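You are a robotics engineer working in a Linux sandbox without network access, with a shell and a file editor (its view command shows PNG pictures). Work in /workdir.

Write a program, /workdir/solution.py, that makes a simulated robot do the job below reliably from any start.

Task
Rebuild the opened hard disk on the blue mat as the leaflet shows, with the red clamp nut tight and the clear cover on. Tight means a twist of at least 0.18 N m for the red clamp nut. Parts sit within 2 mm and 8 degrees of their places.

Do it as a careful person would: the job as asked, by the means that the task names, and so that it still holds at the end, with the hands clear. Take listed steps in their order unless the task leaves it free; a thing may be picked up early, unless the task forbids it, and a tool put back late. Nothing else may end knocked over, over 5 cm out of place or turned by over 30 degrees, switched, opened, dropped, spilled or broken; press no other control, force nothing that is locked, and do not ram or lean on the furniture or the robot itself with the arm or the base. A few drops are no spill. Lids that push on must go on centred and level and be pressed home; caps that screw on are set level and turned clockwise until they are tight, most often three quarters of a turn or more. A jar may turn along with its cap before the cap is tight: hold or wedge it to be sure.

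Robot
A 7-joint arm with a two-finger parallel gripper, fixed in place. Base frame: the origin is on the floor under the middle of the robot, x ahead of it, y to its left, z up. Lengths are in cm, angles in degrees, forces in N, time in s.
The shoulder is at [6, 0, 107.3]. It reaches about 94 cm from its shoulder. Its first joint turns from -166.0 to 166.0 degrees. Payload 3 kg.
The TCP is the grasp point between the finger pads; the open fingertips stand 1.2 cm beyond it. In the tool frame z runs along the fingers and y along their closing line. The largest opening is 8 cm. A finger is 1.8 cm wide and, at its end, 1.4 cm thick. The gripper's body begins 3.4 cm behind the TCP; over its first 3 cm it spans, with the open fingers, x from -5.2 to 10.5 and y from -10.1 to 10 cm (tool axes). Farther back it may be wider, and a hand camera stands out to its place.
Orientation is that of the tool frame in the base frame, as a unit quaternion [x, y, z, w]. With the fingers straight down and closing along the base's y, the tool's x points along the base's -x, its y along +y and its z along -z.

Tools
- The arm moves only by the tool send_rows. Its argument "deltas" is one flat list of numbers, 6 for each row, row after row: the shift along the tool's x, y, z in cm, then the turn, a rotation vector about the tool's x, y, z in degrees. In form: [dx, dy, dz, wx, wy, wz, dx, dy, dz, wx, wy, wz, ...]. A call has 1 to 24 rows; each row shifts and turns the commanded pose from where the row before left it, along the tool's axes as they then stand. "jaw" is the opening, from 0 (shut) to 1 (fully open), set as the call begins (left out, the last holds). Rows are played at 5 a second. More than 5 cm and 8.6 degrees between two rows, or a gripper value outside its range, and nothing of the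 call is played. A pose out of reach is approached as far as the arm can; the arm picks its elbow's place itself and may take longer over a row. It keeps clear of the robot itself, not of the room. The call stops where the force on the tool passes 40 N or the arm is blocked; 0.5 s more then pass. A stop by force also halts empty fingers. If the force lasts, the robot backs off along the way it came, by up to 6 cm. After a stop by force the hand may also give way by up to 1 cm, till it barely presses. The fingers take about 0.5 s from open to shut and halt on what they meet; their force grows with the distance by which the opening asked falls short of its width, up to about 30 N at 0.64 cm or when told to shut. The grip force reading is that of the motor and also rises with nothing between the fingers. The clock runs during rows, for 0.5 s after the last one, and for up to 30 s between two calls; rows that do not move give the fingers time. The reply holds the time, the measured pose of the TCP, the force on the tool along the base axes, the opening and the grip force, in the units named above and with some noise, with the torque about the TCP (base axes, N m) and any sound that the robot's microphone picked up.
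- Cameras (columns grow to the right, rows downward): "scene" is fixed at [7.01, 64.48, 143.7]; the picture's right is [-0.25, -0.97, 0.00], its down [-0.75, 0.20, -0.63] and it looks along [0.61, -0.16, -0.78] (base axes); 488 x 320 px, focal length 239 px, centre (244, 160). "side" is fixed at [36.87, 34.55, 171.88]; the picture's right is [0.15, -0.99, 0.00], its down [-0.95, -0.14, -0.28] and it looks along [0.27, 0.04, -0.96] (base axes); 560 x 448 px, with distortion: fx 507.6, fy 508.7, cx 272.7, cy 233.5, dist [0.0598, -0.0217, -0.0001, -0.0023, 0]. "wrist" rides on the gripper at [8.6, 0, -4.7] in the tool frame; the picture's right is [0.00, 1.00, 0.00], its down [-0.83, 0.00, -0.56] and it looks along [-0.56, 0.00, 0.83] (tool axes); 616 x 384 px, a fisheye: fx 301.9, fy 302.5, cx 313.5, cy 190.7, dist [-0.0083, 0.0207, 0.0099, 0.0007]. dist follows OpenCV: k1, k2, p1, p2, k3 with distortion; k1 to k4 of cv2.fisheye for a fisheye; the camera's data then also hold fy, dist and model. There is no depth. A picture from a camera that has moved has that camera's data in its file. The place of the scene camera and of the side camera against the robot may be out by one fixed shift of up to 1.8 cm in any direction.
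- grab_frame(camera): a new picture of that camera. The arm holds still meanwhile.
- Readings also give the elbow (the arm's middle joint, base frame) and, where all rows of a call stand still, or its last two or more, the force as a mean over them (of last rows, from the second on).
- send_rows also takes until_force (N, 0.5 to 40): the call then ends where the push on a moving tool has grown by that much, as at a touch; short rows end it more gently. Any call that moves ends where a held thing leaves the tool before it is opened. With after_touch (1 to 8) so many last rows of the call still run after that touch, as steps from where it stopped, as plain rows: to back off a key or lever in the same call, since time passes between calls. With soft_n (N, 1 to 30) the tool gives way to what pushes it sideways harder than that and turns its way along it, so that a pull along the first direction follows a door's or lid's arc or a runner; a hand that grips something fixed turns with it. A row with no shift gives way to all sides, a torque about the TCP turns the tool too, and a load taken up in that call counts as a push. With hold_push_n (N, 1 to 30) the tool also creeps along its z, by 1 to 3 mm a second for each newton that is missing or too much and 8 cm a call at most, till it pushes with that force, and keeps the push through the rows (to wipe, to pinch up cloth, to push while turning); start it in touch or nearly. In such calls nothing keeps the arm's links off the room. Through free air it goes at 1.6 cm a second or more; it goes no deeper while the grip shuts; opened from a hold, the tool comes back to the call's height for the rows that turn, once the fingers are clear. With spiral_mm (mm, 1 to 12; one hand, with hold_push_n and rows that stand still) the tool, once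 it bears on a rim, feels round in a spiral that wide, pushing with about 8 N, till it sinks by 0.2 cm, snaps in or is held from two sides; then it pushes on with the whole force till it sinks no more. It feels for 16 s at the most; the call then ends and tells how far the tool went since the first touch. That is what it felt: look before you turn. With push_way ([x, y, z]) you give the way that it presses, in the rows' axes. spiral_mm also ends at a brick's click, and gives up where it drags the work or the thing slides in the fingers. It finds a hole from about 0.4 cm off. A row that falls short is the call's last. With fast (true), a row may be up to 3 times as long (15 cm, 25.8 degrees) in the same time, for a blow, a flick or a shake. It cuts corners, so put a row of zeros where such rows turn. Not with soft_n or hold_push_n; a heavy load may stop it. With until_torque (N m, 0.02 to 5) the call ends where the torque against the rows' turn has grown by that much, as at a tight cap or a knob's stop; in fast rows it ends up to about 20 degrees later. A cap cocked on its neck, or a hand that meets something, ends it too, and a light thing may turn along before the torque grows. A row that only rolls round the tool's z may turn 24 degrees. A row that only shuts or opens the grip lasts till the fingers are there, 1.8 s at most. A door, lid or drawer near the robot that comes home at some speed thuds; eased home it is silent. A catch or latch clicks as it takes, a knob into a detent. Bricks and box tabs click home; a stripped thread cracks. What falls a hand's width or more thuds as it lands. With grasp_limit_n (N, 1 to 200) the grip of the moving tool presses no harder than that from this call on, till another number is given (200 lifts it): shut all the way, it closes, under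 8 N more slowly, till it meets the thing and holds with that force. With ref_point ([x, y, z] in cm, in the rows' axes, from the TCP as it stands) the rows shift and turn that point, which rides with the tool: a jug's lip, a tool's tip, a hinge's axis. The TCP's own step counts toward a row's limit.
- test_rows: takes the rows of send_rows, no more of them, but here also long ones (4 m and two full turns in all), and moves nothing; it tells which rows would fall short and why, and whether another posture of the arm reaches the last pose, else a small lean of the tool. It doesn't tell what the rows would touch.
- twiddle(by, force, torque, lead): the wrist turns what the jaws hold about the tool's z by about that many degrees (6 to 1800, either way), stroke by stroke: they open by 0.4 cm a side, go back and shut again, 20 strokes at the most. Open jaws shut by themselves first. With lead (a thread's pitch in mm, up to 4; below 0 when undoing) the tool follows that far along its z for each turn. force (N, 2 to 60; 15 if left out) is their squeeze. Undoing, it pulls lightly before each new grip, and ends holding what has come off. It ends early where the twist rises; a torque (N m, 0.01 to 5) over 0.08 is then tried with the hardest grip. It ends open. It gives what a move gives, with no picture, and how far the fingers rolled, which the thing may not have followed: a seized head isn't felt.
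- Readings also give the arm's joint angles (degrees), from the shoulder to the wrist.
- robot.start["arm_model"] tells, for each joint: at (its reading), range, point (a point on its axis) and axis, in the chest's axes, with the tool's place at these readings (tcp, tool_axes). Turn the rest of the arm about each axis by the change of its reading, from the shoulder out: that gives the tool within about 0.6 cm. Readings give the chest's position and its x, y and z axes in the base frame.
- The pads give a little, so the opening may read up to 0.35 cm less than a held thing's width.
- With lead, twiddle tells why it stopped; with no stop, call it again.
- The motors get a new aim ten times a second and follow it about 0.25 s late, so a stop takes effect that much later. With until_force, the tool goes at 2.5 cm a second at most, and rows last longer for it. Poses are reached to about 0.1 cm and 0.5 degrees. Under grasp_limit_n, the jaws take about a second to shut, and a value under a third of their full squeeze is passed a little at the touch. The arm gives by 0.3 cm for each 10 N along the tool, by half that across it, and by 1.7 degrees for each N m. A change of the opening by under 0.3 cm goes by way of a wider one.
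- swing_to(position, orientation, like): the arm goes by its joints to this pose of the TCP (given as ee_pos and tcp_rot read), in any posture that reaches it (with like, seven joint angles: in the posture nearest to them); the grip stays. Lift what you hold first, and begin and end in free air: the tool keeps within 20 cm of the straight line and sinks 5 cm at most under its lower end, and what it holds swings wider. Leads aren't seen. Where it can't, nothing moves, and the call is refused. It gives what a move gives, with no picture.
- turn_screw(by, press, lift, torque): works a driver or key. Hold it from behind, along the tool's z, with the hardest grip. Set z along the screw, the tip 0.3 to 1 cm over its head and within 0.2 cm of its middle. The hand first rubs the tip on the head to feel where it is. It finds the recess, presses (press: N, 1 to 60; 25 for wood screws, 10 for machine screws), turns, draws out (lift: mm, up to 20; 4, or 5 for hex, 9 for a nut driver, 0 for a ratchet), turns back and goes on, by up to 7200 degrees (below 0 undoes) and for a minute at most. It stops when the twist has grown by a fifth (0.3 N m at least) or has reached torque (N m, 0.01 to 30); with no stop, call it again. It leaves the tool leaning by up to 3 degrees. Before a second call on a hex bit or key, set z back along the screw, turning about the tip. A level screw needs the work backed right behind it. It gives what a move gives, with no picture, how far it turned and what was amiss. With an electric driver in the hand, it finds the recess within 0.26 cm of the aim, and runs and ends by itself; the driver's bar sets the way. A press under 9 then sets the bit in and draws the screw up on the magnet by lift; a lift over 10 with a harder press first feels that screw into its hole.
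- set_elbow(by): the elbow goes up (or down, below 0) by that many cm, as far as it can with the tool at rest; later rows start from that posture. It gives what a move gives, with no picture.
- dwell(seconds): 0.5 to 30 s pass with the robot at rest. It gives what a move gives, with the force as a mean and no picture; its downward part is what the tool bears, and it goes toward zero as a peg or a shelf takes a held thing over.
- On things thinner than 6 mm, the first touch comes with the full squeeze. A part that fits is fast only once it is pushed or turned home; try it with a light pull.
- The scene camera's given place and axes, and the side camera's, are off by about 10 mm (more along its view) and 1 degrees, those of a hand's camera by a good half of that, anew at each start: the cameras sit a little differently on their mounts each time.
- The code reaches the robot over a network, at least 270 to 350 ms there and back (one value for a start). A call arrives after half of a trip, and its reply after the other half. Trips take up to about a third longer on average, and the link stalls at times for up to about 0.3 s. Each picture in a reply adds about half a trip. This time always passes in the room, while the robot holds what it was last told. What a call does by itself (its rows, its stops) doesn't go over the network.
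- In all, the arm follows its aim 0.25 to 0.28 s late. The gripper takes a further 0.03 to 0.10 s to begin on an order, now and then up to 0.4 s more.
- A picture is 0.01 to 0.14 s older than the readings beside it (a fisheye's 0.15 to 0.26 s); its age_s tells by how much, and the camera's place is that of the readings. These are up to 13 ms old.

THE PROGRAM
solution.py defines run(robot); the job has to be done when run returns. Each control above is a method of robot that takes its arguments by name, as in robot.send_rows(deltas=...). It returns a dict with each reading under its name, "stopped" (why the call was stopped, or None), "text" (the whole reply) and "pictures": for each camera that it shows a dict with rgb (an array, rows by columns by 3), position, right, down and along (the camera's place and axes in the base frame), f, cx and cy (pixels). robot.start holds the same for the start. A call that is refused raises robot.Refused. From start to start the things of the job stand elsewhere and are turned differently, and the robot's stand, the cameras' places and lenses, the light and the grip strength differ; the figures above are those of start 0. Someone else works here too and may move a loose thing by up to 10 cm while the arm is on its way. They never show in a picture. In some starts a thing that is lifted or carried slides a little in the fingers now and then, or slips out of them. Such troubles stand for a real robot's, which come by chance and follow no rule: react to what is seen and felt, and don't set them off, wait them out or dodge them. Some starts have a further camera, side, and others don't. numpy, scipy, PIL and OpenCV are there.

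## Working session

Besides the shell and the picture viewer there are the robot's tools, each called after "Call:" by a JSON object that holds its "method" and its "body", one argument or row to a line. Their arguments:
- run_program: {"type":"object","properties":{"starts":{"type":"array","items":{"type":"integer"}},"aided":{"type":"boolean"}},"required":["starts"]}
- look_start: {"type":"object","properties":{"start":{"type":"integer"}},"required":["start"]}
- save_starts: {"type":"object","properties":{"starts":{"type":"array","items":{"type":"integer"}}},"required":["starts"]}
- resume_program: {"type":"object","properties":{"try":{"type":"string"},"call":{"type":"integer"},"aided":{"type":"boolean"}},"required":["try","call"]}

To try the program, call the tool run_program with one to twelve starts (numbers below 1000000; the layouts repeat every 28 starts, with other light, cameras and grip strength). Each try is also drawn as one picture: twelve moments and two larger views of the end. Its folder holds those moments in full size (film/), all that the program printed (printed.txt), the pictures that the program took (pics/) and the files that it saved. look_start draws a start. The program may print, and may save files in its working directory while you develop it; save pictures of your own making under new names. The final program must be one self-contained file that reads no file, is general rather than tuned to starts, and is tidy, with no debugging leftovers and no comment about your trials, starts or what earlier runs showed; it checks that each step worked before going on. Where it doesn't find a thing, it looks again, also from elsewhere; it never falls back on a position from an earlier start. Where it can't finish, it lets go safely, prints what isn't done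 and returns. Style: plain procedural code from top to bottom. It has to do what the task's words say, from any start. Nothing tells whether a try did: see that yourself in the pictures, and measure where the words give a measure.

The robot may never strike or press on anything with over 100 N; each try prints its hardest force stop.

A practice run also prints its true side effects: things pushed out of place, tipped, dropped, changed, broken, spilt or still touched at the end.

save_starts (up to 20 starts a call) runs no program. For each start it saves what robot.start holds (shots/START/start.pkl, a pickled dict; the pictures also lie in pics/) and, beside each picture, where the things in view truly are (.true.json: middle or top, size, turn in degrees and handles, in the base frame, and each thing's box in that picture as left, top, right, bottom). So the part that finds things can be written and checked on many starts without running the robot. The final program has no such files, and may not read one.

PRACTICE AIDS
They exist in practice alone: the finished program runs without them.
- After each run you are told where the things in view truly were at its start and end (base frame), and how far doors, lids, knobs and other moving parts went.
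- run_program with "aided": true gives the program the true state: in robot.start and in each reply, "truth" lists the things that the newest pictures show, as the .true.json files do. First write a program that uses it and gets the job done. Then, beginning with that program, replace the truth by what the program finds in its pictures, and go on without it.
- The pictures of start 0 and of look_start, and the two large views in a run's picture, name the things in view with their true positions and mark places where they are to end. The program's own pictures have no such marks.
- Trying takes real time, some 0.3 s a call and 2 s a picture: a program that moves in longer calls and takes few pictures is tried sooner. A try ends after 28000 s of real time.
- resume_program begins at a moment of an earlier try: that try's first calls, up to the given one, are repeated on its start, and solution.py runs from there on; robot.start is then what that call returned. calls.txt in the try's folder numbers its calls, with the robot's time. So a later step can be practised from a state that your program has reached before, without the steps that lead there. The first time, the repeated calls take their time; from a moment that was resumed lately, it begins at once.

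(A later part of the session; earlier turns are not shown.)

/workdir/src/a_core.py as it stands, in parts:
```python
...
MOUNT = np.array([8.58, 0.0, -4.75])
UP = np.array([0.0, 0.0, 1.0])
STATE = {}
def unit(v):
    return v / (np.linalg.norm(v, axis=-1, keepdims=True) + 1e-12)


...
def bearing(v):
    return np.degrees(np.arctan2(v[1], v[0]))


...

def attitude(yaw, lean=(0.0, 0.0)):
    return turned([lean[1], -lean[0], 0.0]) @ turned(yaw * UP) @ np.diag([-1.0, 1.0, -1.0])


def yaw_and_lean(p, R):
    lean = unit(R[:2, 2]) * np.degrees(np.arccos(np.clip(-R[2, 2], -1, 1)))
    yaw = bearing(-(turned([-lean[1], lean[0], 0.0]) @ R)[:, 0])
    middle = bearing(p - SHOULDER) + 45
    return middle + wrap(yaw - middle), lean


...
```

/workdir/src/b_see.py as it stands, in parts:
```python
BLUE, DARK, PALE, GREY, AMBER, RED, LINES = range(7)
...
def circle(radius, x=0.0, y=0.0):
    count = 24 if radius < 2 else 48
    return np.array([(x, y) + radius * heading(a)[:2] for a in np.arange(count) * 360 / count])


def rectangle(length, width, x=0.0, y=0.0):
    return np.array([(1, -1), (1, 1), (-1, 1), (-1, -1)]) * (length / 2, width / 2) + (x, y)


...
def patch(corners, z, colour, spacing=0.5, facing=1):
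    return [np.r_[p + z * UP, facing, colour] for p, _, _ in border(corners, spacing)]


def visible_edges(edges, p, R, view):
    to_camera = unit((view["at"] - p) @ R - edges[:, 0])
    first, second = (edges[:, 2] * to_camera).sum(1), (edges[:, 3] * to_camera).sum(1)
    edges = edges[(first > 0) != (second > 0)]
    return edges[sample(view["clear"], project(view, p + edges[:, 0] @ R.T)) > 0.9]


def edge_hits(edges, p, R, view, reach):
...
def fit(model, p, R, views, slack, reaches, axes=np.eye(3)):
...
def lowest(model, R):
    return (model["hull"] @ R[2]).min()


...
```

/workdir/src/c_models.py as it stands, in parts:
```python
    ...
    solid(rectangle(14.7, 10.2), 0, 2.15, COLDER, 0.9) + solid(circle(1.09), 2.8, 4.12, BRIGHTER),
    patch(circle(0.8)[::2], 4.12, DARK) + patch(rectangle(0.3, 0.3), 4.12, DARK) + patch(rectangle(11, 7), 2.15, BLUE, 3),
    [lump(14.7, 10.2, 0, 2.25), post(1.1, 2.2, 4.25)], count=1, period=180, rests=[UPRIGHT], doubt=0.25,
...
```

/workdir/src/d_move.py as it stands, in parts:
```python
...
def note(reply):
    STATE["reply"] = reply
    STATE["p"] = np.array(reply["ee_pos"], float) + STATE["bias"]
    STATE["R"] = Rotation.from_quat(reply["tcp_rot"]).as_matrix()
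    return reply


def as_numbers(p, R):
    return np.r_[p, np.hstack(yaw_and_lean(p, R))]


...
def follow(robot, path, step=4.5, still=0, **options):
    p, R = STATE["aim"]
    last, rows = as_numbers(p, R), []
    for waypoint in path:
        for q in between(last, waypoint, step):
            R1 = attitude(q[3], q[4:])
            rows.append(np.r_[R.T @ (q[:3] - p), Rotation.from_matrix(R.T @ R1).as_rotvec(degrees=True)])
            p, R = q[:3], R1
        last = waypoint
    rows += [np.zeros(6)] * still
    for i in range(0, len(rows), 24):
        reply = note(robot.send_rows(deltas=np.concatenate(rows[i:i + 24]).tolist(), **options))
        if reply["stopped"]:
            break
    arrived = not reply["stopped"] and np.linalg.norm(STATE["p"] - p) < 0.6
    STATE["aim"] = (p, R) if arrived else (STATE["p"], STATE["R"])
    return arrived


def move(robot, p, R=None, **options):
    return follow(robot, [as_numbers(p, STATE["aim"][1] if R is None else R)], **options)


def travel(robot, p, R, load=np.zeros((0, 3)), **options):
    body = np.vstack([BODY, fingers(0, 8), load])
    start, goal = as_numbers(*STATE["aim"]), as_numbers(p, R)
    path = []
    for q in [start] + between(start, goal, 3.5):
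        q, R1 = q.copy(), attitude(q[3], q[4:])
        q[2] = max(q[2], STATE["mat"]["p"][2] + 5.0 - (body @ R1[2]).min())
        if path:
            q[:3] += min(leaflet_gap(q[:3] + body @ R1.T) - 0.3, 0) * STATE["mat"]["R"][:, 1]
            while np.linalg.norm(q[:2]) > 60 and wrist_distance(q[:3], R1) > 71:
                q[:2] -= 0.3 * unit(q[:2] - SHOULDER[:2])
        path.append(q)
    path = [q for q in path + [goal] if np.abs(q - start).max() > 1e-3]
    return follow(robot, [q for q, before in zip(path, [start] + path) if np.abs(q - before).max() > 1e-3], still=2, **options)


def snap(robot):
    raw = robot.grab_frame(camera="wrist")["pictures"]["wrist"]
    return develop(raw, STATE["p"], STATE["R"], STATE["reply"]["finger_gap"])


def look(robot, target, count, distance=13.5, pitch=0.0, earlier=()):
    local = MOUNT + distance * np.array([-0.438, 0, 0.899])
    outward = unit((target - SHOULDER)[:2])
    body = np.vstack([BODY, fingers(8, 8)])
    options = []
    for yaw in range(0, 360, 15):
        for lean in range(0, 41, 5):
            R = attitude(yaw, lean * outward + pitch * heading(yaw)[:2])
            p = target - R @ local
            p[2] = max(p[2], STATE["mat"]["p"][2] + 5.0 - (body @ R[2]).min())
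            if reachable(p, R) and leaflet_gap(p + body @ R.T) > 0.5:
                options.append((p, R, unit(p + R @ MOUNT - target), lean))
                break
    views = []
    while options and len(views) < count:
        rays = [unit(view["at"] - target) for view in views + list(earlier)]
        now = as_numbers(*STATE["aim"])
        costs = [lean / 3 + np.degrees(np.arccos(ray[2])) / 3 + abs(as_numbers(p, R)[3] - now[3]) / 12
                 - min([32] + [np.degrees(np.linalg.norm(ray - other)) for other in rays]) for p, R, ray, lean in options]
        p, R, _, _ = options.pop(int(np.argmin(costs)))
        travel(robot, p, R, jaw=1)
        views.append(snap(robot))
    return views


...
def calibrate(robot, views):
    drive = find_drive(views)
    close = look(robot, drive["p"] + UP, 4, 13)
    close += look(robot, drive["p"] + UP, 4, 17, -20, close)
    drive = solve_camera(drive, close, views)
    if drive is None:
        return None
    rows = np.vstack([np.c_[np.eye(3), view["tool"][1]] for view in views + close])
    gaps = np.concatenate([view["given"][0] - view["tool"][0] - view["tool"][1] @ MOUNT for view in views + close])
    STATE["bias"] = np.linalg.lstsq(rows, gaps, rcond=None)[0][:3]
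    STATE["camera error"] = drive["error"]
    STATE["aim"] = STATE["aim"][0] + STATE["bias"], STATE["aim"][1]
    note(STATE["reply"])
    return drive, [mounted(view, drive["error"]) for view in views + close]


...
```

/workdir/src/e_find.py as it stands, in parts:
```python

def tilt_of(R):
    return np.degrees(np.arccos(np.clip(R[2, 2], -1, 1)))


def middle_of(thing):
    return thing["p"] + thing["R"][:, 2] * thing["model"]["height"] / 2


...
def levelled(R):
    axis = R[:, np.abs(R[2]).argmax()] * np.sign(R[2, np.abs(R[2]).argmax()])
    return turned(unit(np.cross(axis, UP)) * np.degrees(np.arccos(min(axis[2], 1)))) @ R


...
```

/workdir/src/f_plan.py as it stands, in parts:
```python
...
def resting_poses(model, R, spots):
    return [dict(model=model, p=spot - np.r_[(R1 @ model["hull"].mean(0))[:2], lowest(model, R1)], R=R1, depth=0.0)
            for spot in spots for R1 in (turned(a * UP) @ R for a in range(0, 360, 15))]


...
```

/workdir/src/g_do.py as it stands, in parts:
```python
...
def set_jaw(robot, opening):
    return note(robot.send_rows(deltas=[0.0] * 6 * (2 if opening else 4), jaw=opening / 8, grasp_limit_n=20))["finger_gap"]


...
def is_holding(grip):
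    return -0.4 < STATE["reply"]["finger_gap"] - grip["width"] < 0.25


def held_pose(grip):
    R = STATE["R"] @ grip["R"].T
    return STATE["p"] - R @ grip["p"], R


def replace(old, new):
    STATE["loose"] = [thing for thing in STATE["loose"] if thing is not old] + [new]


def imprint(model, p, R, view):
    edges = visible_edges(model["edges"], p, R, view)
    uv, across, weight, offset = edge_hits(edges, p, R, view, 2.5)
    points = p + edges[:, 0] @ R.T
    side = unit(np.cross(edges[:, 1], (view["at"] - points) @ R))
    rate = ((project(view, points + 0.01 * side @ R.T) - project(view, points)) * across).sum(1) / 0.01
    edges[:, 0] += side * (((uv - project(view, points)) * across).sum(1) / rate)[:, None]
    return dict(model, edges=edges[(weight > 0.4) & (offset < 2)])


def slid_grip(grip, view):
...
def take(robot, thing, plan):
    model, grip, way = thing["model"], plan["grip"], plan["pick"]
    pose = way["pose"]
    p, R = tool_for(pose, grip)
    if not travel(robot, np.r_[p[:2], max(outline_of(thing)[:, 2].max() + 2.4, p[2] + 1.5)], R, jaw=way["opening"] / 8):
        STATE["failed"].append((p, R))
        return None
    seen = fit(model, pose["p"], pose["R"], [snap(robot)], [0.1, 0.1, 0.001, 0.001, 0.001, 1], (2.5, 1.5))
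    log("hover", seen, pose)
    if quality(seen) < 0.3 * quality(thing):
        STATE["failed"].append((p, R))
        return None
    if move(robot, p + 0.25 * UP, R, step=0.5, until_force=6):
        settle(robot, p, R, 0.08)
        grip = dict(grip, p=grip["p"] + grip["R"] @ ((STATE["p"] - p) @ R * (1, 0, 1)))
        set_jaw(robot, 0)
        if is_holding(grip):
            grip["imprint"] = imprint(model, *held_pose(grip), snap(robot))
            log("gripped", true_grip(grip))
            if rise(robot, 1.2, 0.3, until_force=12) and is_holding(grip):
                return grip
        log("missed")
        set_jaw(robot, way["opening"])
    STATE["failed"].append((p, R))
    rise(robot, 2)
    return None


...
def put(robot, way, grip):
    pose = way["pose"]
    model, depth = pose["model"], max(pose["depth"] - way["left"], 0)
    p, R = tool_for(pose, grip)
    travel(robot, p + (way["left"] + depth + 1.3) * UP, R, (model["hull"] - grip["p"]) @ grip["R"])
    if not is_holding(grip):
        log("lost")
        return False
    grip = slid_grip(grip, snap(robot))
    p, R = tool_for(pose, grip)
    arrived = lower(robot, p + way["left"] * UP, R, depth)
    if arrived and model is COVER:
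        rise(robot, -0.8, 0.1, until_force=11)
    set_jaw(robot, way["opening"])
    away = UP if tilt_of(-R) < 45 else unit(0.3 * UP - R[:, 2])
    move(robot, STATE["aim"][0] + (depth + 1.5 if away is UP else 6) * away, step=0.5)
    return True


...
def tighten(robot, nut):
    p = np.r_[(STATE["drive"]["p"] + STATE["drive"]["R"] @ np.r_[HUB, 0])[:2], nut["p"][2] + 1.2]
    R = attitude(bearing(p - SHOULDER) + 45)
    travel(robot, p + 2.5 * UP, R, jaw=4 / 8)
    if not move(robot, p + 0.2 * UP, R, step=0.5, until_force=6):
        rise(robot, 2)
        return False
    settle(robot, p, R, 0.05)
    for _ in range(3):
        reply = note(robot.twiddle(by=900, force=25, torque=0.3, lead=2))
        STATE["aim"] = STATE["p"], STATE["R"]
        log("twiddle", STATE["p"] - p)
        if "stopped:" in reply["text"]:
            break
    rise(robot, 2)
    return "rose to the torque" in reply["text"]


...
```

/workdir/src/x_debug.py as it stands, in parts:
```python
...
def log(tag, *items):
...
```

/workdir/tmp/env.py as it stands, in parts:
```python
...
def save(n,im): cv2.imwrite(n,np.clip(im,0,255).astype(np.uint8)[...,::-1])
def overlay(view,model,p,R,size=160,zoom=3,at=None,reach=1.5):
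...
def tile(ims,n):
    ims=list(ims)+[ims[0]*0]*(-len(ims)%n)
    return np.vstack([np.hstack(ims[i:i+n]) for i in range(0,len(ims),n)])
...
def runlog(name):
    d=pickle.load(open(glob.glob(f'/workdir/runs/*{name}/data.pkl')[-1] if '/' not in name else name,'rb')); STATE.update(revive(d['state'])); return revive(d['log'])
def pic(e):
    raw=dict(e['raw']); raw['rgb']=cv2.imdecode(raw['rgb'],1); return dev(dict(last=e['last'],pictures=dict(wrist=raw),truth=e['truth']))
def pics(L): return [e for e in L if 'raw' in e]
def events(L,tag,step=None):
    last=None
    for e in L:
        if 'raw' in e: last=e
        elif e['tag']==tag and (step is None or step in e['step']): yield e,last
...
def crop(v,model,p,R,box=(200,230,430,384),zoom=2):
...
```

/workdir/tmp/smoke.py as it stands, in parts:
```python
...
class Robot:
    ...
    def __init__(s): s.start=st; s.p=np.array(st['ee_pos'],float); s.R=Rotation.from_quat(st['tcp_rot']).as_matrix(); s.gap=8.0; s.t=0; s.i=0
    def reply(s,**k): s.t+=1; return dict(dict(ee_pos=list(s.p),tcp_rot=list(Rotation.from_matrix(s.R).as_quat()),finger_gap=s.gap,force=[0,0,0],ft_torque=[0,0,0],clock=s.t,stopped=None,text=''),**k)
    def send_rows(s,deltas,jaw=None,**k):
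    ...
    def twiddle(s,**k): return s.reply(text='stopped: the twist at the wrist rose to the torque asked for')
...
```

```bash
cd /workdir; python3 - <<'E'
s=open('src/d_move.py').read()
s=s.replace('''    arrived = not reply["stopped"] and np.linalg.norm(STATE["p"] - p) < 0.6
''','''    arrived = not reply["stopped"] and np.linalg.norm(STATE["p"] - p) < 0.6 and np.linalg.norm(STATE["R"] - R) < 0.08
''')
s=s.replace('''def travel(robot, p, R, load=np.zeros((0, 3)), **options):
    body''','''def glide(robot, p, R, load, **options):
    body''')
s=s.replace('''def snap(robot):''','''def change_posture(robot, R, load):
    mat = STATE["mat"]
    spot = mat["p"] + mat["R"] @ (0, 4 - mat["size"][1] / 2, 24)
    if not move(robot, np.r_[STATE["p"][:2], max(STATE["p"][2], spot[2] - 8)]) and STATE["reply"]["stopped"]:
        return
    glide(robot, spot, STATE["aim"][1], load)
    try:
        note(robot.swing_to(position=spot.tolist(), orientation=Rotation.from_matrix(R).as_quat().tolist(),
                            like=list(robot.start["joint angles"])))
    except robot.Refused:
        return
    finally:
        STATE["aim"] = STATE["p"], STATE["R"]
        log("swung", STATE["reply"]["joint angles"])


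def travel(robot, p, R, load=np.zeros((0, 3)), **options):
    if abs(STATE["reply"]["joint angles"][4]) > 110 and tilt_of(-R) < 45:
        change_posture(robot, attitude(as_numbers(p, R)[3]), load)
    if glide(robot, p, R, load, **options):
        return True
    if STATE["reply"]["stopped"]:
        return False
    change_posture(robot, R, load)
    return glide(robot, p, R, load, **options)


def snap(robot):''')
s=s.replace('''def look(robot, target''','''def snap_hand(robot):
    view = snap(robot)
    (at, axes), (offset, turn) = view["given"], STATE["mount"]
    STATE["R"] = axes @ turn.T
    STATE["p"] = at - STATE["R"] @ offset
    return view


def look(robot, target''')
s=s.replace('''    STATE["bias"] = np.linalg.lstsq(rows, gaps, rcond=None)[0][:3]
''','''    STATE["bias"], offset = np.split(np.linalg.lstsq(rows, gaps, rcond=None)[0], 2)
    STATE["mount"] = MOUNT + offset, Rotation.from_matrix([view["tool"][1].T @ view["given"][1] for view in close]).mean().as_matrix()
''')
open('src/d_move.py','w').write(s)

s=open('src/e_find.py').read()
s=s.replace('''def tilt_of(R):
    return np.degrees(np.arccos(np.clip(R[2, 2], -1, 1)))


''','')
open('src/e_find.py','w').write(s)
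s=open('src/a_core.py').read()
s=s.replace('''def attitude(''','''def tilt_of(R):
    return np.degrees(np.arccos(np.clip(R[2, 2], -1, 1)))


def attitude(''')
s=s.replace("lean = unit(R[:2, 2]) * np.degrees(np.arccos(np.clip(-R[2, 2], -1, 1)))","lean = unit(R[:2, 2]) * tilt_of(-R)")
open('src/a_core.py','w').write(s)

s=open('src/c_models.py').read()
s=s.replace('''patch(circle(0.8)[::2], 4.12, DARK) + patch(rectangle(0.3, 0.3), 4.12, DARK) + patch(rectangle(11, 7), 2.15, BLUE, 3),''',
'''patch(circle(0.8)[::2], 4.12, DARK) + patch(rectangle(0.3, 0.3), 4.12, DARK) + patch(circle(0.6)[::2], 4.12, GREY),''')
open('src/c_models.py','w').write(s)

s=open('src/f_plan.py').read()
s=s.replace('''    return [dict(model=model, p=spot - np.r_[(R1 @ model["hull"].mean(0))[:2], lowest(model, R1)], R=R1, depth=0.0)
''','''    landing = model["hull"].mean(0) - 0.8 * model["radius"] * UP * (tilt_of(R @ levelled(R).T) > 5)
    return [dict(model=model, p=spot - np.r_[(R1 @ landing)[:2], lowest(model, R1)], R=R1, depth=0.0)
''')
open('src/f_plan.py','w').write(s)

s=open('src/g_do.py').read()
s=s.replace('''    edges = visible_edges(model["edges"], p, R, view)
    uv, across, weight, offset = edge_hits(edges, p, R, view, 2.5)
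''','''    seen = fit(model, p, R, [view], [0.08, 0.05, 0.08, 0.5, 1.5, 0.5], (6, 3), STATE["R"])
    edges = visible_edges(model["edges"], seen["p"], seen["R"], view)
    uv, across, weight, offset = edge_hits(edges, seen["p"], seen["R"], view, 2.5)
''')
s=s.replace('''        grip = dict(grip, p=grip["p"] + grip["R"] @ ((STATE["p"] - p) @ R * (1, 0, 1)))
        set_jaw(robot, 0)
        if is_holding(grip):
            grip["imprint"] = imprint(model, *held_pose(grip), snap(robot))
''','''        set_jaw(robot, 0)
        if is_holding(grip):
            view = snap_hand(robot)
            grip = dict(grip, p=grip["p"] + grip["R"] @ ((STATE["p"] - p) @ R * (1, 0, 1)))
            grip["imprint"] = imprint(model, *held_pose(grip), view)
''')
s=s.replace("grip = slid_grip(grip, snap(robot))","grip = slid_grip(grip, snap_hand(robot))")
s=s.replace("robot.twiddle(by=900, force=25, torque=0.3, lead=2)","robot.twiddle(by=900, force=25, torque=torque, lead=2)").replace("    for _ in range(3):\n        reply = note(robot.twiddle","    for torque in (0.3, 0.3, 0.24):\n        reply = note(robot.twiddle")
open('src/g_do.py','w').write(s)
s=open('tmp/smoke.py').read()
s=s.replace("stopped=None,text='')","stopped=None,text='',**{'joint angles':[0]*7})")
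open('tmp/smoke.py','w').write(s)
E
./build.sh src/x_debug.py; timeout 550 python3 tmp/smoke.py 016_start114 0;  grep -E "found|carried|cover" /tmp/smoke/log.txt | cut -c1-130
```

```text
1187 solution.py
real 148 clock 318
MB 708
27 #28 p13 None: found 12 
42 #43 p19 orange r: carried still 0.62 slid 0.62 n 10 [0.00 -0.00 0.01] [0.00 -0.05 -0.00] TRUE [0.09 0.03 -0.10] tilt -1 gap 0.9
65 #66 p27 platter: carried still 0.75 slid 0.76 n 42 [-0.02 -0.00 0.01] [-0.12 -0.11 0.00] TRUE [0.05 0.09 -0.18] tilt 1 gap 6.29
88 #89 p35 spacer r: carried still 0.87 slid 0.84 n 38 [0.03 0.00 -0.01] [0.02 0.18 -0.00] TRUE [0.02 0.10 -0.09] tilt -1 gap 2.81
111 #112 p43 platter: carried still 0.74 slid 0.74 n 50 [-0.02 0.00 0.01] [-0.07 -0.01 0.00] TRUE [0.07 0.07 -0.11] tilt -1 gap 6.
134 #135 p51 spacer r: carried still 0.83 slid 0.82 n 42 [0.02 -0.00 -0.01] [0.05 0.36 -0.00] TRUE [0.01 0.11 -0.10] tilt -1 gap 2
157 #158 p59 platter: carried still 0.82 slid 0.82 n 48 [0.02 -0.00 -0.01] [-0.24 0.12 0.00] TRUE [0.00 0.08 -0.15] tilt 0 gap 6.3
180 #181 p67 red clam: carried still 0.81 slid 0.81 n 43 [-0.09 0.00 0.05] [-0.04 -0.10 -0.00] TRUE [0.01 0.07 -0.07] tilt -1 gap 
212 #213 p77 silver y: carried still 0.86 slid 0.78 n 59 [-0.05 -0.00 0.02] [-0.05 -0.67 0.03] TRUE [0.07 0.15 -0.05] tilt -0 gap 
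237 #238 p85 head sta: carried still 0.70 slid 0.68 n 50 [-0.03 -0.00 0.02] [-0.10 0.25 -0.00] TRUE [-0.07 0.07 -0.26] tilt 0 gap 
261 #262 p93 blue yok: carried still 0.84 slid 0.85 n 45 [0.04 -0.00 -0.02] [0.10 0.45 -0.03] TRUE [0.01 0.13 -0.16] tilt 0 gap 4.
284 #285 p101 white fi: carried still 0.49 slid 0.64 n 55 [0.17 -0.00 -0.08] [0.04 -0.13 -0.02] TRUE [0.03 0.06 -0.25] tilt 1 gap 
307 #308 p109 clear co: carried still 0.15 slid 0.15 n 38 [0.02 -0.00 -0.02] [-0.02 -0.01 0.04] TRUE [0.07 0.07 -0.10] tilt -1 gap
```

Call:
{"method": "run_program", "body": {
  "starts": [98,105,93,118,125,115,116,117],
  "aided": true
}}

```text
start 98: the program ran to its end; ended at 888 s after 395 calls; force stops 0; side effects: none; picture: runs/017_start98/film.png
truly, at the start (base frame, cm): platter middle [53.5, 64.4, 77.3], turned -48.0 degrees; spacer ring middle [51.6, 46.2, 77.2], turned -14.0 degrees; platter middle [46.4, 58.1, 77.3], turned -48.0 degrees; spacer ring middle [50.1, 40.5, 77.2], turned -14.0 degrees; platter middle [39.4, 51.8, 77.3], turned -48.0 degrees; orange head ramp middle [58.9, 19.5, 75.9], turned 146.0 degrees; silver magnet yoke middle [67.0, 21.4, 77.1], turned -45.0 degrees; head stack middle [68.9, 45.8, 77.1], turned 60.0 degrees; blue magnet yoke middle [69.9, 18.5, 76.9], turned -45.0 degrees; white air filter middle [38.7, 34.3, 76.0], turned -127.0 degrees; clear service cover middle [83.7, 30.1, 77.3], turned 134.0 degrees; red clamp nut middle [48.6, 34.8, 77.4], turned -14.0 degrees
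truly, at the end (base frame, cm): platter middle [62.9, 43.5, 77.8], turned -36.0 degrees; spacer ring middle [62.9, 43.5, 77.6], turned -22.0 degrees; platter middle [62.8, 43.5, 77.3], turned -48.0 degrees; spacer ring middle [62.8, 43.5, 77.0], turned -22.0 degrees; platter middle [62.9, 43.5, 76.8], turned -55.0 degrees; orange head ramp middle [61.0, 39.9, 77.0], turned -17.0 degrees; silver magnet yoke middle [67.6, 37.9, 76.8], turned -17.0 degrees; head stack middle [64.8, 38.8, 77.3], turned -17.0 degrees; blue magnet yoke middle [67.6, 37.9, 77.4], turned -17.0 degrees; white air filter middle [70.0, 40.7, 77.1], turned 135.0 degrees; clear service cover middle [64.7, 41.3, 79.0], turned 135.0 degrees; red clamp nut middle [62.9, 43.5, 78.3], turned -95.0 degrees; ring board middle [50.1, 40.5, 76.2], turned -14.0 degrees; parts board middle [71.1, 17.3, 76.4], turned -45.0 degrees; platter board middle [46.4, 58.1, 76.4], turned -48.0 degrees; leaflet middle [91.1, 60.3, 88.3], turned -47.0 degrees
real 1786 clock 887.4

start 105: the program ran to its end; ended at 952 s after 437 calls; force stops 0; side effects: none; picture: runs/017_start105/film.png
truly, at the start (base frame, cm): platter middle [33.0, 71.9, 77.3], turned -48.0 degrees; spacer ring middle [34.5, 61.4, 77.2], turned -42.0 degrees; platter middle [26.0, 65.4, 77.3], turned -48.0 degrees; spacer ring middle [30.6, 57.0, 77.2], turned -42.0 degrees; platter middle [19.0, 59.0, 77.3], turned -48.0 degrees; orange head ramp middle [43.8, 64.4, 75.9], turned 152.0 degrees; silver magnet yoke middle [51.7, 37.0, 77.1], turned -34.0 degrees; head stack middle [58.2, 51.2, 75.9], turned 108.0 degrees; blue magnet yoke middle [55.2, 34.6, 76.9], turned -34.0 degrees; white air filter middle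 [38.7, 67.1, 76.0], turned -29.0 degrees; clear service cover middle [33.6, 39.1, 77.3], turned 144.0 degrees; red clamp nut middle [26.6, 52.6, 77.4], turned -42.0 degrees; purple cache battery middle [5.3, 67.5, 77.3], turned -57.0 degrees; black fan middle [-0.4, 73.2, 78.2], turned -35.0 degrees
truly, at the end (base frame, cm): platter middle [41.6, 50.5, 77.8], turned -139.0 degrees; spacer ring middle [41.7, 50.6, 77.6], turned -152.0 degrees; platter middle [41.7, 50.5, 77.3], turned -72.0 degrees; spacer ring middle [41.6, 50.5, 77.0], turned -59.0 degrees; platter middle [41.7, 50.6, 76.8], turned -70.0 degrees; orange head ramp middle [39.8, 47.0, 77.0], turned -17.0 degrees; silver magnet yoke middle [46.3, 45.0, 76.8], turned -17.0 degrees; head stack middle [43.6, 45.9, 77.3], turned -16.0 degrees; blue magnet yoke middle [46.3, 45.0, 77.4], turned -17.0 degrees; white air filter middle [48.8, 47.8, 77.1], turned -45.0 degrees; clear service cover middle [43.5, 48.4, 79.0], turned 135.0 degrees; red clamp nut middle [41.6, 50.6, 78.3], turned -145.0 degrees; ring board middle [30.6, 57.0, 76.2], turned -42.0 degrees; parts board middle [56.5, 33.7, 76.4], turned -34.0 degrees; platter board middle [26.0, 65.4, 76.4], turned -48.0 degrees; leaflet middle [64.8, 72.9, 88.3], turned -47.0 degrees
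real 1829 clock 952.3

start 93: the program ran to its end; ended at 900 s after 403 calls; force stops 0; side effects: none; picture: runs/017_start93/film.png
truly, at the start (base frame, cm): platter middle [17.3, 64.5, 77.3], turned 0.0 degrees; spacer ring middle [27.5, 56.6, 77.2], turned 7.0 degrees; platter middle [17.3, 55.0, 77.3], turned 0.0 degrees; spacer ring middle [28.2, 50.7, 77.2], turned 7.0 degrees; platter middle [17.3, 45.5, 77.3], turned 0.0 degrees; orange head ramp middle [37.5, 44.0, 75.9], turned -17.0 degrees; silver magnet yoke middle [51.0, 44.8, 77.1], turned 9.0 degrees; head stack middle [56.6, 38.3, 76.0], turned -52.0 degrees; blue magnet yoke middle [55.1, 45.5, 76.9], turned 9.0 degrees; white air filter middle [30.2, 74.1, 76.0], turned -75.0 degrees; clear service cover middle [63.4, 64.5, 77.3], turned -160.0 degrees; red clamp nut middle [28.9, 44.9, 77.4], turned 7.0 degrees; ring board middle [28.2, 50.7, 76.2], turned 7.0 degrees; platter board middle [17.3, 55.0, 76.4], turned 0.0 degrees; purple cache battery middle [1.0, 46.5, 77.3], turned -12.0 degrees; orange boot stick middle [-0.1, 58.4, 78.2], turned 0.0 degrees
truly, at the end (base frame, cm): platter middle [38.7, 60.2, 77.8], turned -19.0 degrees; spacer ring middle [38.7, 60.2, 77.6], turned 0.0 degrees; platter middle [38.7, 60.2, 77.3], turned 17.0 degrees; spacer ring middle [38.7, 60.2, 77.0], turned -1.0 degrees; platter middle [38.7, 60.2, 76.8], turned 15.0 degrees; orange head ramp middle [39.9, 56.4, 77.0], turned 28.0 degrees; silver magnet yoke middle [46.0, 59.6, 76.8], turned 28.0 degrees; head stack middle [43.4, 58.2, 77.3], turned 29.0 degrees; blue magnet yoke middle [46.0, 59.6, 77.4], turned 28.0 degrees; white air filter middle [45.7, 63.3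, 77.1], turned 0.0 degrees; clear service cover middle [41.5, 60.0, 79.0], turned 180.0 degrees; red clamp nut middle [38.7, 60.2, 78.3], turned -27.0 degrees; ring board middle [28.2, 50.7, 76.2], turned 7.0 degrees; leaflet middle [36.6, 89.3, 88.3], turned 3.0 degrees; parts board middle [56.7, 45.7, 76.4], turned 9.0 degrees; platter board middle [17.3, 55.0, 76.4], turned 0.0 degrees
real 1659 clock 899.4

start 118: the program ran to its end; ended at 764 s after 347 calls; force stops 0; side effects: none; picture: runs/017_start118/film.png
truly, at the start (base frame, cm): platter middle [44.9, 55.8, 77.3], turned -44.0 degrees; spacer ring middle [44.7, 43.1, 77.2], turned -32.0 degrees; platter middle [38.2, 49.1, 77.3], turned -44.0 degrees; spacer ring middle [41.5, 38.1, 77.2], turned -32.0 degrees; platter middle [31.6, 42.3, 77.3], turned -44.0 degrees; orange head ramp middle [42.0, 15.5, 75.7], turned -45.0 degrees; silver magnet yoke middle [57.4, 15.7, 77.1], turned -35.0 degrees; head stack middle [67.5, 16.2, 75.9], turned 130.0 degrees; blue magnet yoke middle [60.8, 13.3, 76.9], turned -35.0 degrees; white air filter middle [67.2, -1.2, 76.0], turned -114.0 degrees; clear service cover middle [75.8, 23.5, 77.3], turned 116.0 degrees; red clamp nut middle [38.4, 33.1, 77.4], turned -32.0 degrees; ring board middle [41.5, 38.1, 76.2], turned -32.0 degrees; platter board middle [38.2, 49.1, 76.4], turned -44.0 degrees; parts board middle [62.1, 12.4, 76.4], turned -35.0 degrees; purple cache battery middle [19.4, 53.4, 77.3], turned -57.0 degrees
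truly, at the end (base frame, cm): platter middle [55.8, 36.4, 77.8], turned -59.0 degrees; spacer ring middle [55.8, 36.4, 77.6], turned -40.0 degrees; platter middle [55.8, 36.4, 77.3], turned -52.0 degrees; spacer ring middle [55.8, 36.4, 77.0], turned -40.0 degrees; platter middle [55.8, 36.5, 76.8], turned -52.0 degrees; orange head ramp middle [53.9, 32.8, 77.0], turned -17.0 degrees; silver magnet yoke middle [60.5, 30.8, 76.8], turned -17.0 degrees; head stack middle [57.7, 31.7, 77.3], turned -17.0 degrees; blue magnet yoke middle [60.4, 30.9, 77.4], turned -17.0 degrees; white air filter middle [63.0, 33.6, 77.1], turned -45.0 degrees; clear service cover middle [57.7, 34.3, 79.0], turned 135.0 degrees; red clamp nut middle [55.8, 36.4, 78.3], turned -58.0 degrees; ring board middle [41.5, 38.1, 76.2], turned -32.0 degrees; parts board middle [62.1, 12.4, 76.4], turned -35.0 degrees; leaflet middle [83.3, 51.4, 88.3], turned -40.0 degrees; platter board middle [38.2, 49.1, 76.4], turned -44.0 degrees
real 1430 clock 763.8

start 125: the program crashed; ended at 1182 s after 531 calls; force stops 0; side effects: none; picture: runs/017_start125/film.png
truly, at the start (base frame, cm): platter middle [43.7, 62.7, 77.3], turned -45.0 degrees; spacer ring middle [56.0, 58.3, 77.2], turned -41.0 degrees; platter middle [36.9, 56.0, 77.3], turned -45.0 degrees; spacer ring middle [52.2, 53.8, 77.2], turned -41.0 degrees; platter middle [30.2, 49.4, 77.3], turned -45.0 degrees; orange head ramp middle [51.2, 17.3, 75.9], turned 154.0 degrees; silver magnet yoke middle [56.0, 26.6, 77.1], turned -53.0 degrees; head stack middle [67.2, 35.0, 75.9], turned 51.0 degrees; blue magnet yoke middle [58.5, 23.2, 76.9], turned -53.0 degrees; white air filter middle [45.6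, 34.8, 76.0], turned -109.0 degrees; clear service cover middle [79.8, 24.4, 77.3], turned 103.0 degrees; red clamp nut middle [48.3, 49.4, 77.4], turned -41.0 degrees; purple cache battery middle [19.4, 60.5, 77.3], turned -57.0 degrees; black fan middle [13.8, 66.1, 78.2], turned -35.0 degrees; orange boot stick middle [27.1, 69.7, 78.2], turned -45.0 degrees; platter board middle [36.9, 56.0, 76.4], turned -45.0 degrees
truly, at the end (base frame, cm): platter middle [55.8, 43.5, 77.8], turned -48.0 degrees; spacer ring middle [55.8, 43.5, 77.6], turned -54.0 degrees; platter middle [55.8, 43.5, 77.3], turned -54.0 degrees; spacer ring middle [55.8, 43.5, 77.0], turned -56.0 degrees; platter middle [55.8, 43.5, 76.8], turned -66.0 degrees; orange head ramp middle [53.9, 40.0, 77.0], turned -17.0 degrees; silver magnet yoke middle [60.5, 37.9, 76.8], turned -18.0 degrees; head stack middle [57.7, 38.7, 77.3], turned -16.0 degrees; blue magnet yoke middle [60.5, 37.9, 77.4], turned -17.0 degrees; white air filter middle [62.9, 40.7, 77.1], turned 136.0 degrees; clear service cover middle [57.6, 42.0, 79.4], turned 138.0 degrees; red clamp nut middle [55.8, 43.5, 78.3], turned -107.0 degrees; platter board middle [36.9, 56.0, 76.4], turned -45.0 degrees; ring board middle [52.2, 53.8, 76.2], turned -41.0 degrees; white dust filter middle [33.7, 73.1, 78.8], turned -45.0 degrees; orange boot stick middle [27.1, 69.7, 78.2], turned -45.0 degrees
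real 2082 clock 1181.5
Traceback (most recent call last):
  File "solution.py", line 1184, in run
    try: _run(Spy(robot))
         ~~~~^^^^^^^^^^^^
  File "solution.py", line 1133, in run
    if not fit_part(robot, seat_for(*step)):
           ~~~~~~~~^^^^^^^^^^^^^^^^^^^^^^^^
  File "solution.py", line 1104, in fit_part
    thing = locate(robot, choose(model), seat)
  File "solution.py", line 1053, in locate
    thing = measure(guess, views)
  File "solution.py", line 704, in measure
    things.append(refine(search(model, space, turns, ground + np.array([max(foot - 1, -0.3), foot + 1]), 1, size / 2 - span)[0], views))
                         ~~~~~~^^^^^^^^^^^^^^^^^^^^^^^^^^^^^^^^^^^^^^^^^^^^^^^^^^^^^^^^^^^^^^^^^^^^^^^^^^^^^^^^^^^^^^^^^^^^^
  File "solution.py", line 276, in search
    padded = np.pad(space["channels"], ((0, 0), (0, size[0]), (margin, margin), (margin, margin)))
ValueError: index can't contain negative values

start 115: the program ran to its end; ended at 927 s after 402 calls; force stops 0; side effects: none; picture: runs/017_start115/film.png
truly, at the start (base frame, cm): platter middle [38.6, 64.2, 77.3], turned -46.0 degrees; spacer ring middle [47.3, 55.5, 77.2], turned -53.0 degrees; platter middle [31.8, 57.5, 77.3], turned -46.0 degrees; spacer ring middle [42.6, 52.0, 77.2], turned -53.0 degrees; platter middle [25.0, 50.9, 77.3], turned -46.0 degrees; orange head ramp middle [36.0, 33.9, 75.9], turned -47.0 degrees; silver magnet yoke middle [49.5, 32.3, 77.1], turned -49.0 degrees; head stack middle [61.7, 41.5, 77.5], turned -22.0 degrees; blue magnet yoke middle [52.2, 29.1, 76.9], turned -49.0 degrees; white air filter middle [63.8, 33.4, 76.0], turned 81.0 degrees; clear service cover middle [78.6, 29.4, 77.3], turned -64.0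 degrees; red clamp nut middle [37.9, 48.5, 77.4], turned -53.0 degrees; purple cache battery middle [15.9, 64.0, 77.3], turned -57.0 degrees; black fan middle [10.3, 69.6, 78.2], turned -35.0 degrees; platter board middle [31.8, 57.5, 76.4], turned -46.0 degrees; orange boot stick middle [23.5, 73.2, 78.2], turned -45.0 degrees
truly, at the end (base frame, cm): platter middle [52.2, 47.0, 77.8], turned -60.0 degrees; spacer ring middle [52.3, 47.0, 77.6], turned -61.0 degrees; platter middle [52.3, 47.0, 77.3], turned -61.0 degrees; spacer ring middle [52.2, 47.0, 77.0], turned -72.0 degrees; platter middle [52.3, 47.0, 76.8], turned -60.0 degrees; orange head ramp middle [50.4, 43.4, 77.0], turned -18.0 degrees; silver magnet yoke middle [57.0, 41.5, 76.8], turned -17.0 degrees; head stack middle [54.2, 42.3, 77.3], turned -18.0 degrees; blue magnet yoke middle [56.9, 41.4, 77.4], turned -17.0 degrees; white air filter middle [62.0, 36.5, 76.5], turned -1.0 degrees; clear service cover middle [78.6, 29.4, 77.3], turned -64.0 degrees; red clamp nut middle [52.3, 47.0, 78.3], turned -85.0 degrees; parts board middle [53.2, 27.8, 76.4], turned -49.0 degrees; ring board middle [42.6, 52.0, 76.2], turned -53.0 degrees; platter board middle [31.8, 57.5, 76.4], turned -46.0 degrees
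Not done: white filter, clear cover
real 1703 clock 926.3

start 116: the program ran to its end; ended at 963 s after 431 calls; force stops 0; side effects: none; picture: runs/017_start116/film.png
truly, at the start (base frame, cm): platter middle [46.1, 63.8, 77.3], turned -47.0 degrees; spacer ring middle [43.6, 49.4, 77.2], turned -44.0 degrees; platter middle [39.2, 57.2, 77.3], turned -47.0 degrees; spacer ring middle [39.5, 45.2, 77.2], turned -44.0 degrees; platter middle [32.3, 50.7, 77.3], turned -47.0 degrees; orange head ramp middle [45.7, 39.3, 75.9], turned -96.0 degrees; silver magnet yoke middle [51.8, 25.3, 77.1], turned -54.0 degrees; head stack middle [61.1, 12.1, 76.2], turned -70.0 degrees; blue magnet yoke middle [54.3, 21.9, 76.9], turned -54.0 degrees; white air filter middle [65.6, 50.3, 76.0], turned 84.0 degrees; clear service cover middle [74.5, 26.7, 77.3], turned 157.0 degrees; red clamp nut middle [35.4, 40.9, 77.4], turned -44.0 degrees; purple cache battery middle [19.4, 60.5, 77.3], turned -57.0 degrees; black fan middle [13.8, 66.1, 78.2], turned -35.0 degrees; ring board middle [39.5, 45.2, 76.2], turned -44.0 degrees; orange boot stick middle [27.1, 69.6, 78.2], turned -45.0 degrees
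truly, at the end (base frame, cm): platter middle [55.8, 43.5, 77.8], turned 77.0 degrees; spacer ring middle [55.8, 43.5, 77.6], turned 61.0 degrees; platter middle [55.8, 43.5, 77.3], turned -69.0 degrees; spacer ring middle [55.8, 43.5, 77.0], turned -53.0 degrees; platter middle [55.8, 43.5, 76.8], turned -54.0 degrees; orange head ramp middle [53.9, 39.9, 77.0], turned -17.0 degrees; silver magnet yoke middle [60.5, 37.9, 76.8], turned -17.0 degrees; head stack middle [57.7, 38.8, 77.3], turned -16.0 degrees; blue magnet yoke middle [60.5, 37.9, 77.4], turned -17.0 degrees; white air filter middle [62.9, 40.7, 77.1], turned 135.0 degrees; clear service cover middle [57.7, 41.4, 79.0], turned 135.0 degrees; red clamp nut middle [55.8, 43.5, 78.3], turned -98.0 degrees; ring board middle [39.5, 45.2, 76.2], turned -44.0 degrees; parts board middle [55.2, 20.6, 76.4], turned -54.0 degrees; platter board middle [39.2, 57.2, 76.4], turned -47.0 degrees; leaflet middle [79.6, 64.7, 88.3], turned -48.0 degrees
real 1840 clock 962.7

start 117: the program did not end by itself; ended at 59 s after 29 calls; force stops 0; side effects: none; picture: runs/017_start117/film.png
truly, at the start (base frame, cm): platter middle [46.8, 58.4, 77.3], turned -43.0 degrees; spacer ring middle [52.7, 50.4, 77.2], turned -31.0 degrees; platter middle [40.3, 51.5, 77.3], turned -43.0 degrees; spacer ring middle [49.7, 45.3, 77.2], turned -31.0 degrees; platter middle [33.8, 44.6, 77.3], turned -43.0 degrees; orange head ramp middle [55.4, 33.0, 75.9], turned -55.0 degrees; silver magnet yoke middle [62.7, 22.5, 77.1], turned -54.0 degrees; head stack middle [66.7, 5.7, 75.9], turned -91.0 degrees; blue magnet yoke middle [65.2, 19.1, 76.9], turned -54.0 degrees; white air filter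 middle [51.0, 32.8, 76.0], turned 148.0 degrees; clear service cover middle [77.5, 28.5, 77.3], turned 43.0 degrees; red clamp nut middle [46.7, 40.3, 77.4], turned -31.0 degrees; purple cache battery middle [23.0, 56.9, 77.3], turned -57.0 degrees; black fan middle [17.3, 62.6, 78.2], turned -35.0 degrees; platter board middle [40.3, 51.5, 76.4], turned -43.0 degrees; orange boot stick middle [30.6, 66.1, 78.2], turned -45.0 degrees
truly, at the end (base frame, cm): platter middle [46.8, 58.4, 77.3], turned -43.0 degrees; spacer ring middle [52.7, 50.4, 77.2], turned -31.0 degrees; platter middle [40.3, 51.5, 77.3], turned -43.0 degrees; spacer ring middle [49.7, 45.3, 77.2], turned -31.0 degrees; platter middle [33.8, 44.6, 77.3], turned -43.0 degrees; orange head ramp middle [55.4, 33.0, 75.9], turned -55.0 degrees; silver magnet yoke middle [62.7, 22.5, 77.1], turned -54.0 degrees; head stack middle [66.7, 5.7, 75.9], turned -91.0 degrees; blue magnet yoke middle [65.2, 19.1, 76.9], turned -54.0 degrees; white air filter middle [51.0, 32.8, 76.0], turned 148.0 degrees; clear service cover middle [77.5, 28.5, 77.3], turned 43.0 degrees; red clamp nut middle [46.7, 40.3, 77.4], turned -31.0 degrees; ring board middle [49.7, 45.3, 76.2], turned -31.0 degrees; parts board middle [66.2, 17.7, 76.4], turned -54.0 degrees; leaflet middle [84.1, 61.4, 88.3], turned -47.0 degrees; platter board middle [40.3, 51.5, 76.4], turned -43.0 degrees
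```

```bash
cd /workdir; cat runs/017_start117/printed.txt; ls runs/017_start117; cat > tmp/lg.sh <<'E'
#!/bin/sh
# condensed log: drop routine lines
grep -v -E ": (hover q 0\.[5-9]|inspected q 0\.[5-9].\*(0\.[7-9]|1).* d \[-?0\.0. -?0\.0. -?0\.0.\]|seated q 0\.[4-9].\*(0\.[6-9]|1).* d \[-?0\.0. -?0\.0. -?0\.0.\] r \[-?[012] -?[012] -?[0-3]\]|gripped|lowered \[-?0\.[01]. -?0\.[01]. -?0\.[01].\]|carried .* \[-?0\.0. -?0\.0. -?0\.0.\] \[-?0\...? -?[01]\.|plan .* fit |twiddle .*900|found 12)" runs/$1/log.txt | sed 's/ F \[.*//; s/ gap .*//; s/send_rows stopped in//; s/fingers rolled.*torque asked for/TIGHT/' | cut -c1-${2:-170}
E
for s in 125 115; do echo == $s; tmp/lg.sh 017_start$s; done
```

```text
calls.txt
film
film.png
pics
printed.txt
solution.py
== 125
55 #28 p13 None: found 11 
123 #50 p19 orange r: lowered [0.06 -0.03 0.29]
132 #56 p21 orange r: seated q 0.97*1.00 d [0.18 0.13 0.16] r [1 -13 -3] 
136 #58 p22 orange r: inspected q 0.93*1.00 d [0.20 0.14 0.17] r [1 -13 -2] 
153 #67 p25 orange r: carried still 0.66 slid 0.79 n 29 [0.05 -0.00 -0.01] [-0.00 2.40 -0.01] TRUE [0.08 0.09 -0.06] tilt 1
556 #243 p75 red clam: twiddle [0.06 -0.00 -0.35] TIGHT
563 #248 p77 red clam: seated q 0.85*1.00 d [0.03 -0.00 -0.30] r [0 -0 0] 
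621 #280 p88 head sta: plan head  MOVE 1.3(0.9 0.4 0.0) w7.2 L0.00 lean 0/0 tilt 180 
663 #302 p94 head sta: plan head  MOVE -23.7(5.6 0.5 0.5) w1.6 L0.00 lean 24/81 tilt 74 
709 #323 p97 head sta: swung [-51.5, 79.6, 104.7, 133.3, -72.3, 93.2, -126.5] 
719 #329 p100 head sta: inspected q 0.25*0.39 d [-0.05 -1.76 -0.01] r [161 -3 23] 
739 #341 p106 head sta: searched 12 
851 #385 p120 blue yok: carried still 0.17 slid 0.92 n 46 [0.05 -0.00 0.26] [0.14 0.38 -0.06] TRUE [0.10 0.05 0.20] tilt -0
   #435  row 11: the held thing left the tool at [60.45, 39.19, 84.27]
941 #435 p135 clear co: lost 
950 #441 p138 clear co: inspected q 0.07*0.78 d [-1.69 -0.05 -0.44] r [-0 -0 1] 
974 #453 p144 clear co: searched 12 
1017 #459 p147 clear co: inspected q 0.45*0.88 d [0.00 -0.01 0.06] r [0 0 1] 
1042 #461 p148 clear co: hover q 0.48*1.00 d [0.02 -0.02 0.00] r [0 -0 0] 
1054 #469 p150 clear co: carried still 0.18 slid 0.59 n 29 [0.18 0.00 -0.16] [0.07 -9.66 0.01] TRUE [0.21 -0.04 0.33] tilt 2
   #475  row 4: FORCE at [57.58, 42.23, 82.07]
1062 #475 p150 clear co: lowered [-0.02 0.01 1.32]
   #481  row 9: FORCE at [57.59, 42.19, 82.08]
1070 #481 p150 clear co: lowered [-0.01 -0.03 1.33]
   #487  row 7: FORCE at [57.6, 42.03, 81.91]
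1078 #487 p150 clear co: lowered [-0.00 -0.19 1.16]
   #493  row 4: FORCE at [57.61, 42.35, 82.06]
1084 #493 p150 clear co: lowered [0.01 0.13 1.31]
   #499  row 10: FORCE at [57.62, 41.92, 81.78]
1092 #499 p150 clear co: lowered [0.02 -0.30 1.03]
   #505  row 3: FORCE at [57.65, 42.49, 82.03]
1099 #505 p150 clear co: lowered [0.05 0.27 1.28]
1108 #511 p152 clear co: seated q 0.10*1.00 d [-0.12 -0.01 -0.16] r [-0 0 2] 
1112 #513 p153 clear co: inspected q 0.09*0.90 d [-0.43 0.39 -0.79] r [-0 0 -7] 
1138 #525 p159 clear co: searched 12 
== 115
95 #34 p16 orange r: plan head  MOVE 0.6(0.1 0.4 0.0) w1.6 L0.00 lean 0/0 tilt 0 
229 #103 p36 platter: lowered [-0.02 0.00 0.22]
595 #261 p78 red clam: twiddle [0.07 0.02 -0.20] TIGHT
603 #266 p80 red clam: seated q 0.86*1.00 d [0.04 -0.01 -0.26] r [0 -0 0] 
732 #335 p102 blue yok: carried still 0.86 slid 0.92 n 46 [0.10 0.00 -0.06] [0.06 0.37 -0.02] TRUE [0.05 -0.01 -0.13] tilt 1
   #359  row 10: the held thing left the tool at [59.4, 44.3, 81.98]
778 #359 p109 white fi: lost 
788 #365 p112 white fi: inspected q 0.13*0.50 d [0.08 1.89 -0.47] r [-0 0 19] 
811 #377 p118 white fi: searched 11 
856 #389 p124 white fi: searched 11 
900 #401 p130 white fi: searched 11 
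```

```bash
cd /workdir; cat > tmp/t21.py <<'E'
exec(open('/workdir/tmp/env.py').read())
ims=[]
L=runlog('017_start115'); P=pics(L)
t=[t for t in P[112]['truth'] if 'air' in t['name']]; print(t); c=np.array(t[0]['centre'])
print((c-STATE['drive']['p'])@STATE['drive']['R'])
for i in (110,111,112,116): ims.append(overlay(pic(P[i]),None,c,np.eye(3),110,3))
L=runlog('017_start125'); P=pics(L)
for i in (137,147,149,150,152):
    print(i,[(t['centre'],t['yaw'],t['tilt']) for t in P[i]['truth'] if 'cover' in t['name']])
for e,p in events(L,'inspected','cover'): t=e['items'][0]; print(middle_of(t),bearing(t['R'][:,0]),tilt_of(t['R']))
ims2=[cv2.resize(crop(pic(P[i]),None,0,0,(0,0,616,384),1),(440,275)) for i in (146,149,150)]
save('tmp/a.png',np.vstack([tile(ims,4),tile(ims2,3)]))
E
python3 tmp/t21.py; grep -E "#(42.|43.|46.) " runs/017_start125/log.txt | cut -c1-200
```

```text
[{'name': 'white air filter', 'centre': [62.0, 36.5, 76.5], 'size': [2.6, 1.4, 1.6], 'yaw': -1.0, 'tilt': 90, 'foot_top_z': [75.2, 77.8]}]
[11.63 -0.28  1.39]
137 [([70.3, 31.3, 77.8], 116.0, 3)]
147 [([70.3, 31.3, 77.8], 116.0, 3)]
149 [([70.2, 31.3, 77.8], 116.0, 3)]
150 [([57.7, 40.9, 80.9], 136.0, 2)]
152 [([57.6, 42.0, 79.4], 138.0, 3)]
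[79.69 24.49 77.27] 102.52738194079451 8.537736462515939e-07
[59.19 40.45 77.31] 103.61220435613573 1.2074182697257333e-06
[70.23 31.33 77.7 ] 116.00659045427462 4.676310850554341e-06
[57.55 42.04 78.12] 128.1343449491602 8.537736462515939e-07
912 #420 p130 white fi: seated q 0.78*1.00 d [0.03 -0.02 -0.01] r [-0 0 1] 
922 #426 p133 clear co: inspected q 0.60*0.90 d [-0.02 -0.02 0.09] r [-0 0 -0] 
922 #426 p133 clear co: plan clear fit 0.7(0.2 0.3 0.1) w2.2 L0.00 lean 0/0 tilt 0 
929 #428 p134 clear co: hover q 0.58*1.00 d [-0.02 0.04 -0.00] r [-0 -0 0] 
936 #433 p135 clear co: gripped TRUE [0.09 -0.06 -0.03] tilt -0 gap 2.14 F [-0.2 0.0 0.2] 
   #435 send_rows stopped in row 11: the held thing left the tool at [60.45, 39.19, 84.27] F [-2.3, 2.2, 0.4] gap 0.02 
941 #435 p135 clear co: lost  gap 0.02 F [-2.3 2.2 0.4] 
1042 #461 p148 clear co: hover q 0.48*1.00 d [0.02 -0.02 0.00] r [0 -0 0] 
1049 #466 p149 clear co: gripped TRUE [0.03 0.04 -0.10] tilt 3 gap 2.16 F [0.0 -0.1 0.0] 
1054 #469 p150 clear co: carried still 0.18 slid 0.59 n 29 [0.18 0.00 -0.16] [0.07 -9.66 0.01] TRUE [0.21 -0.04 0.33] tilt 2 gap 2.13 F [0.5 0.0 -1.4] 
```

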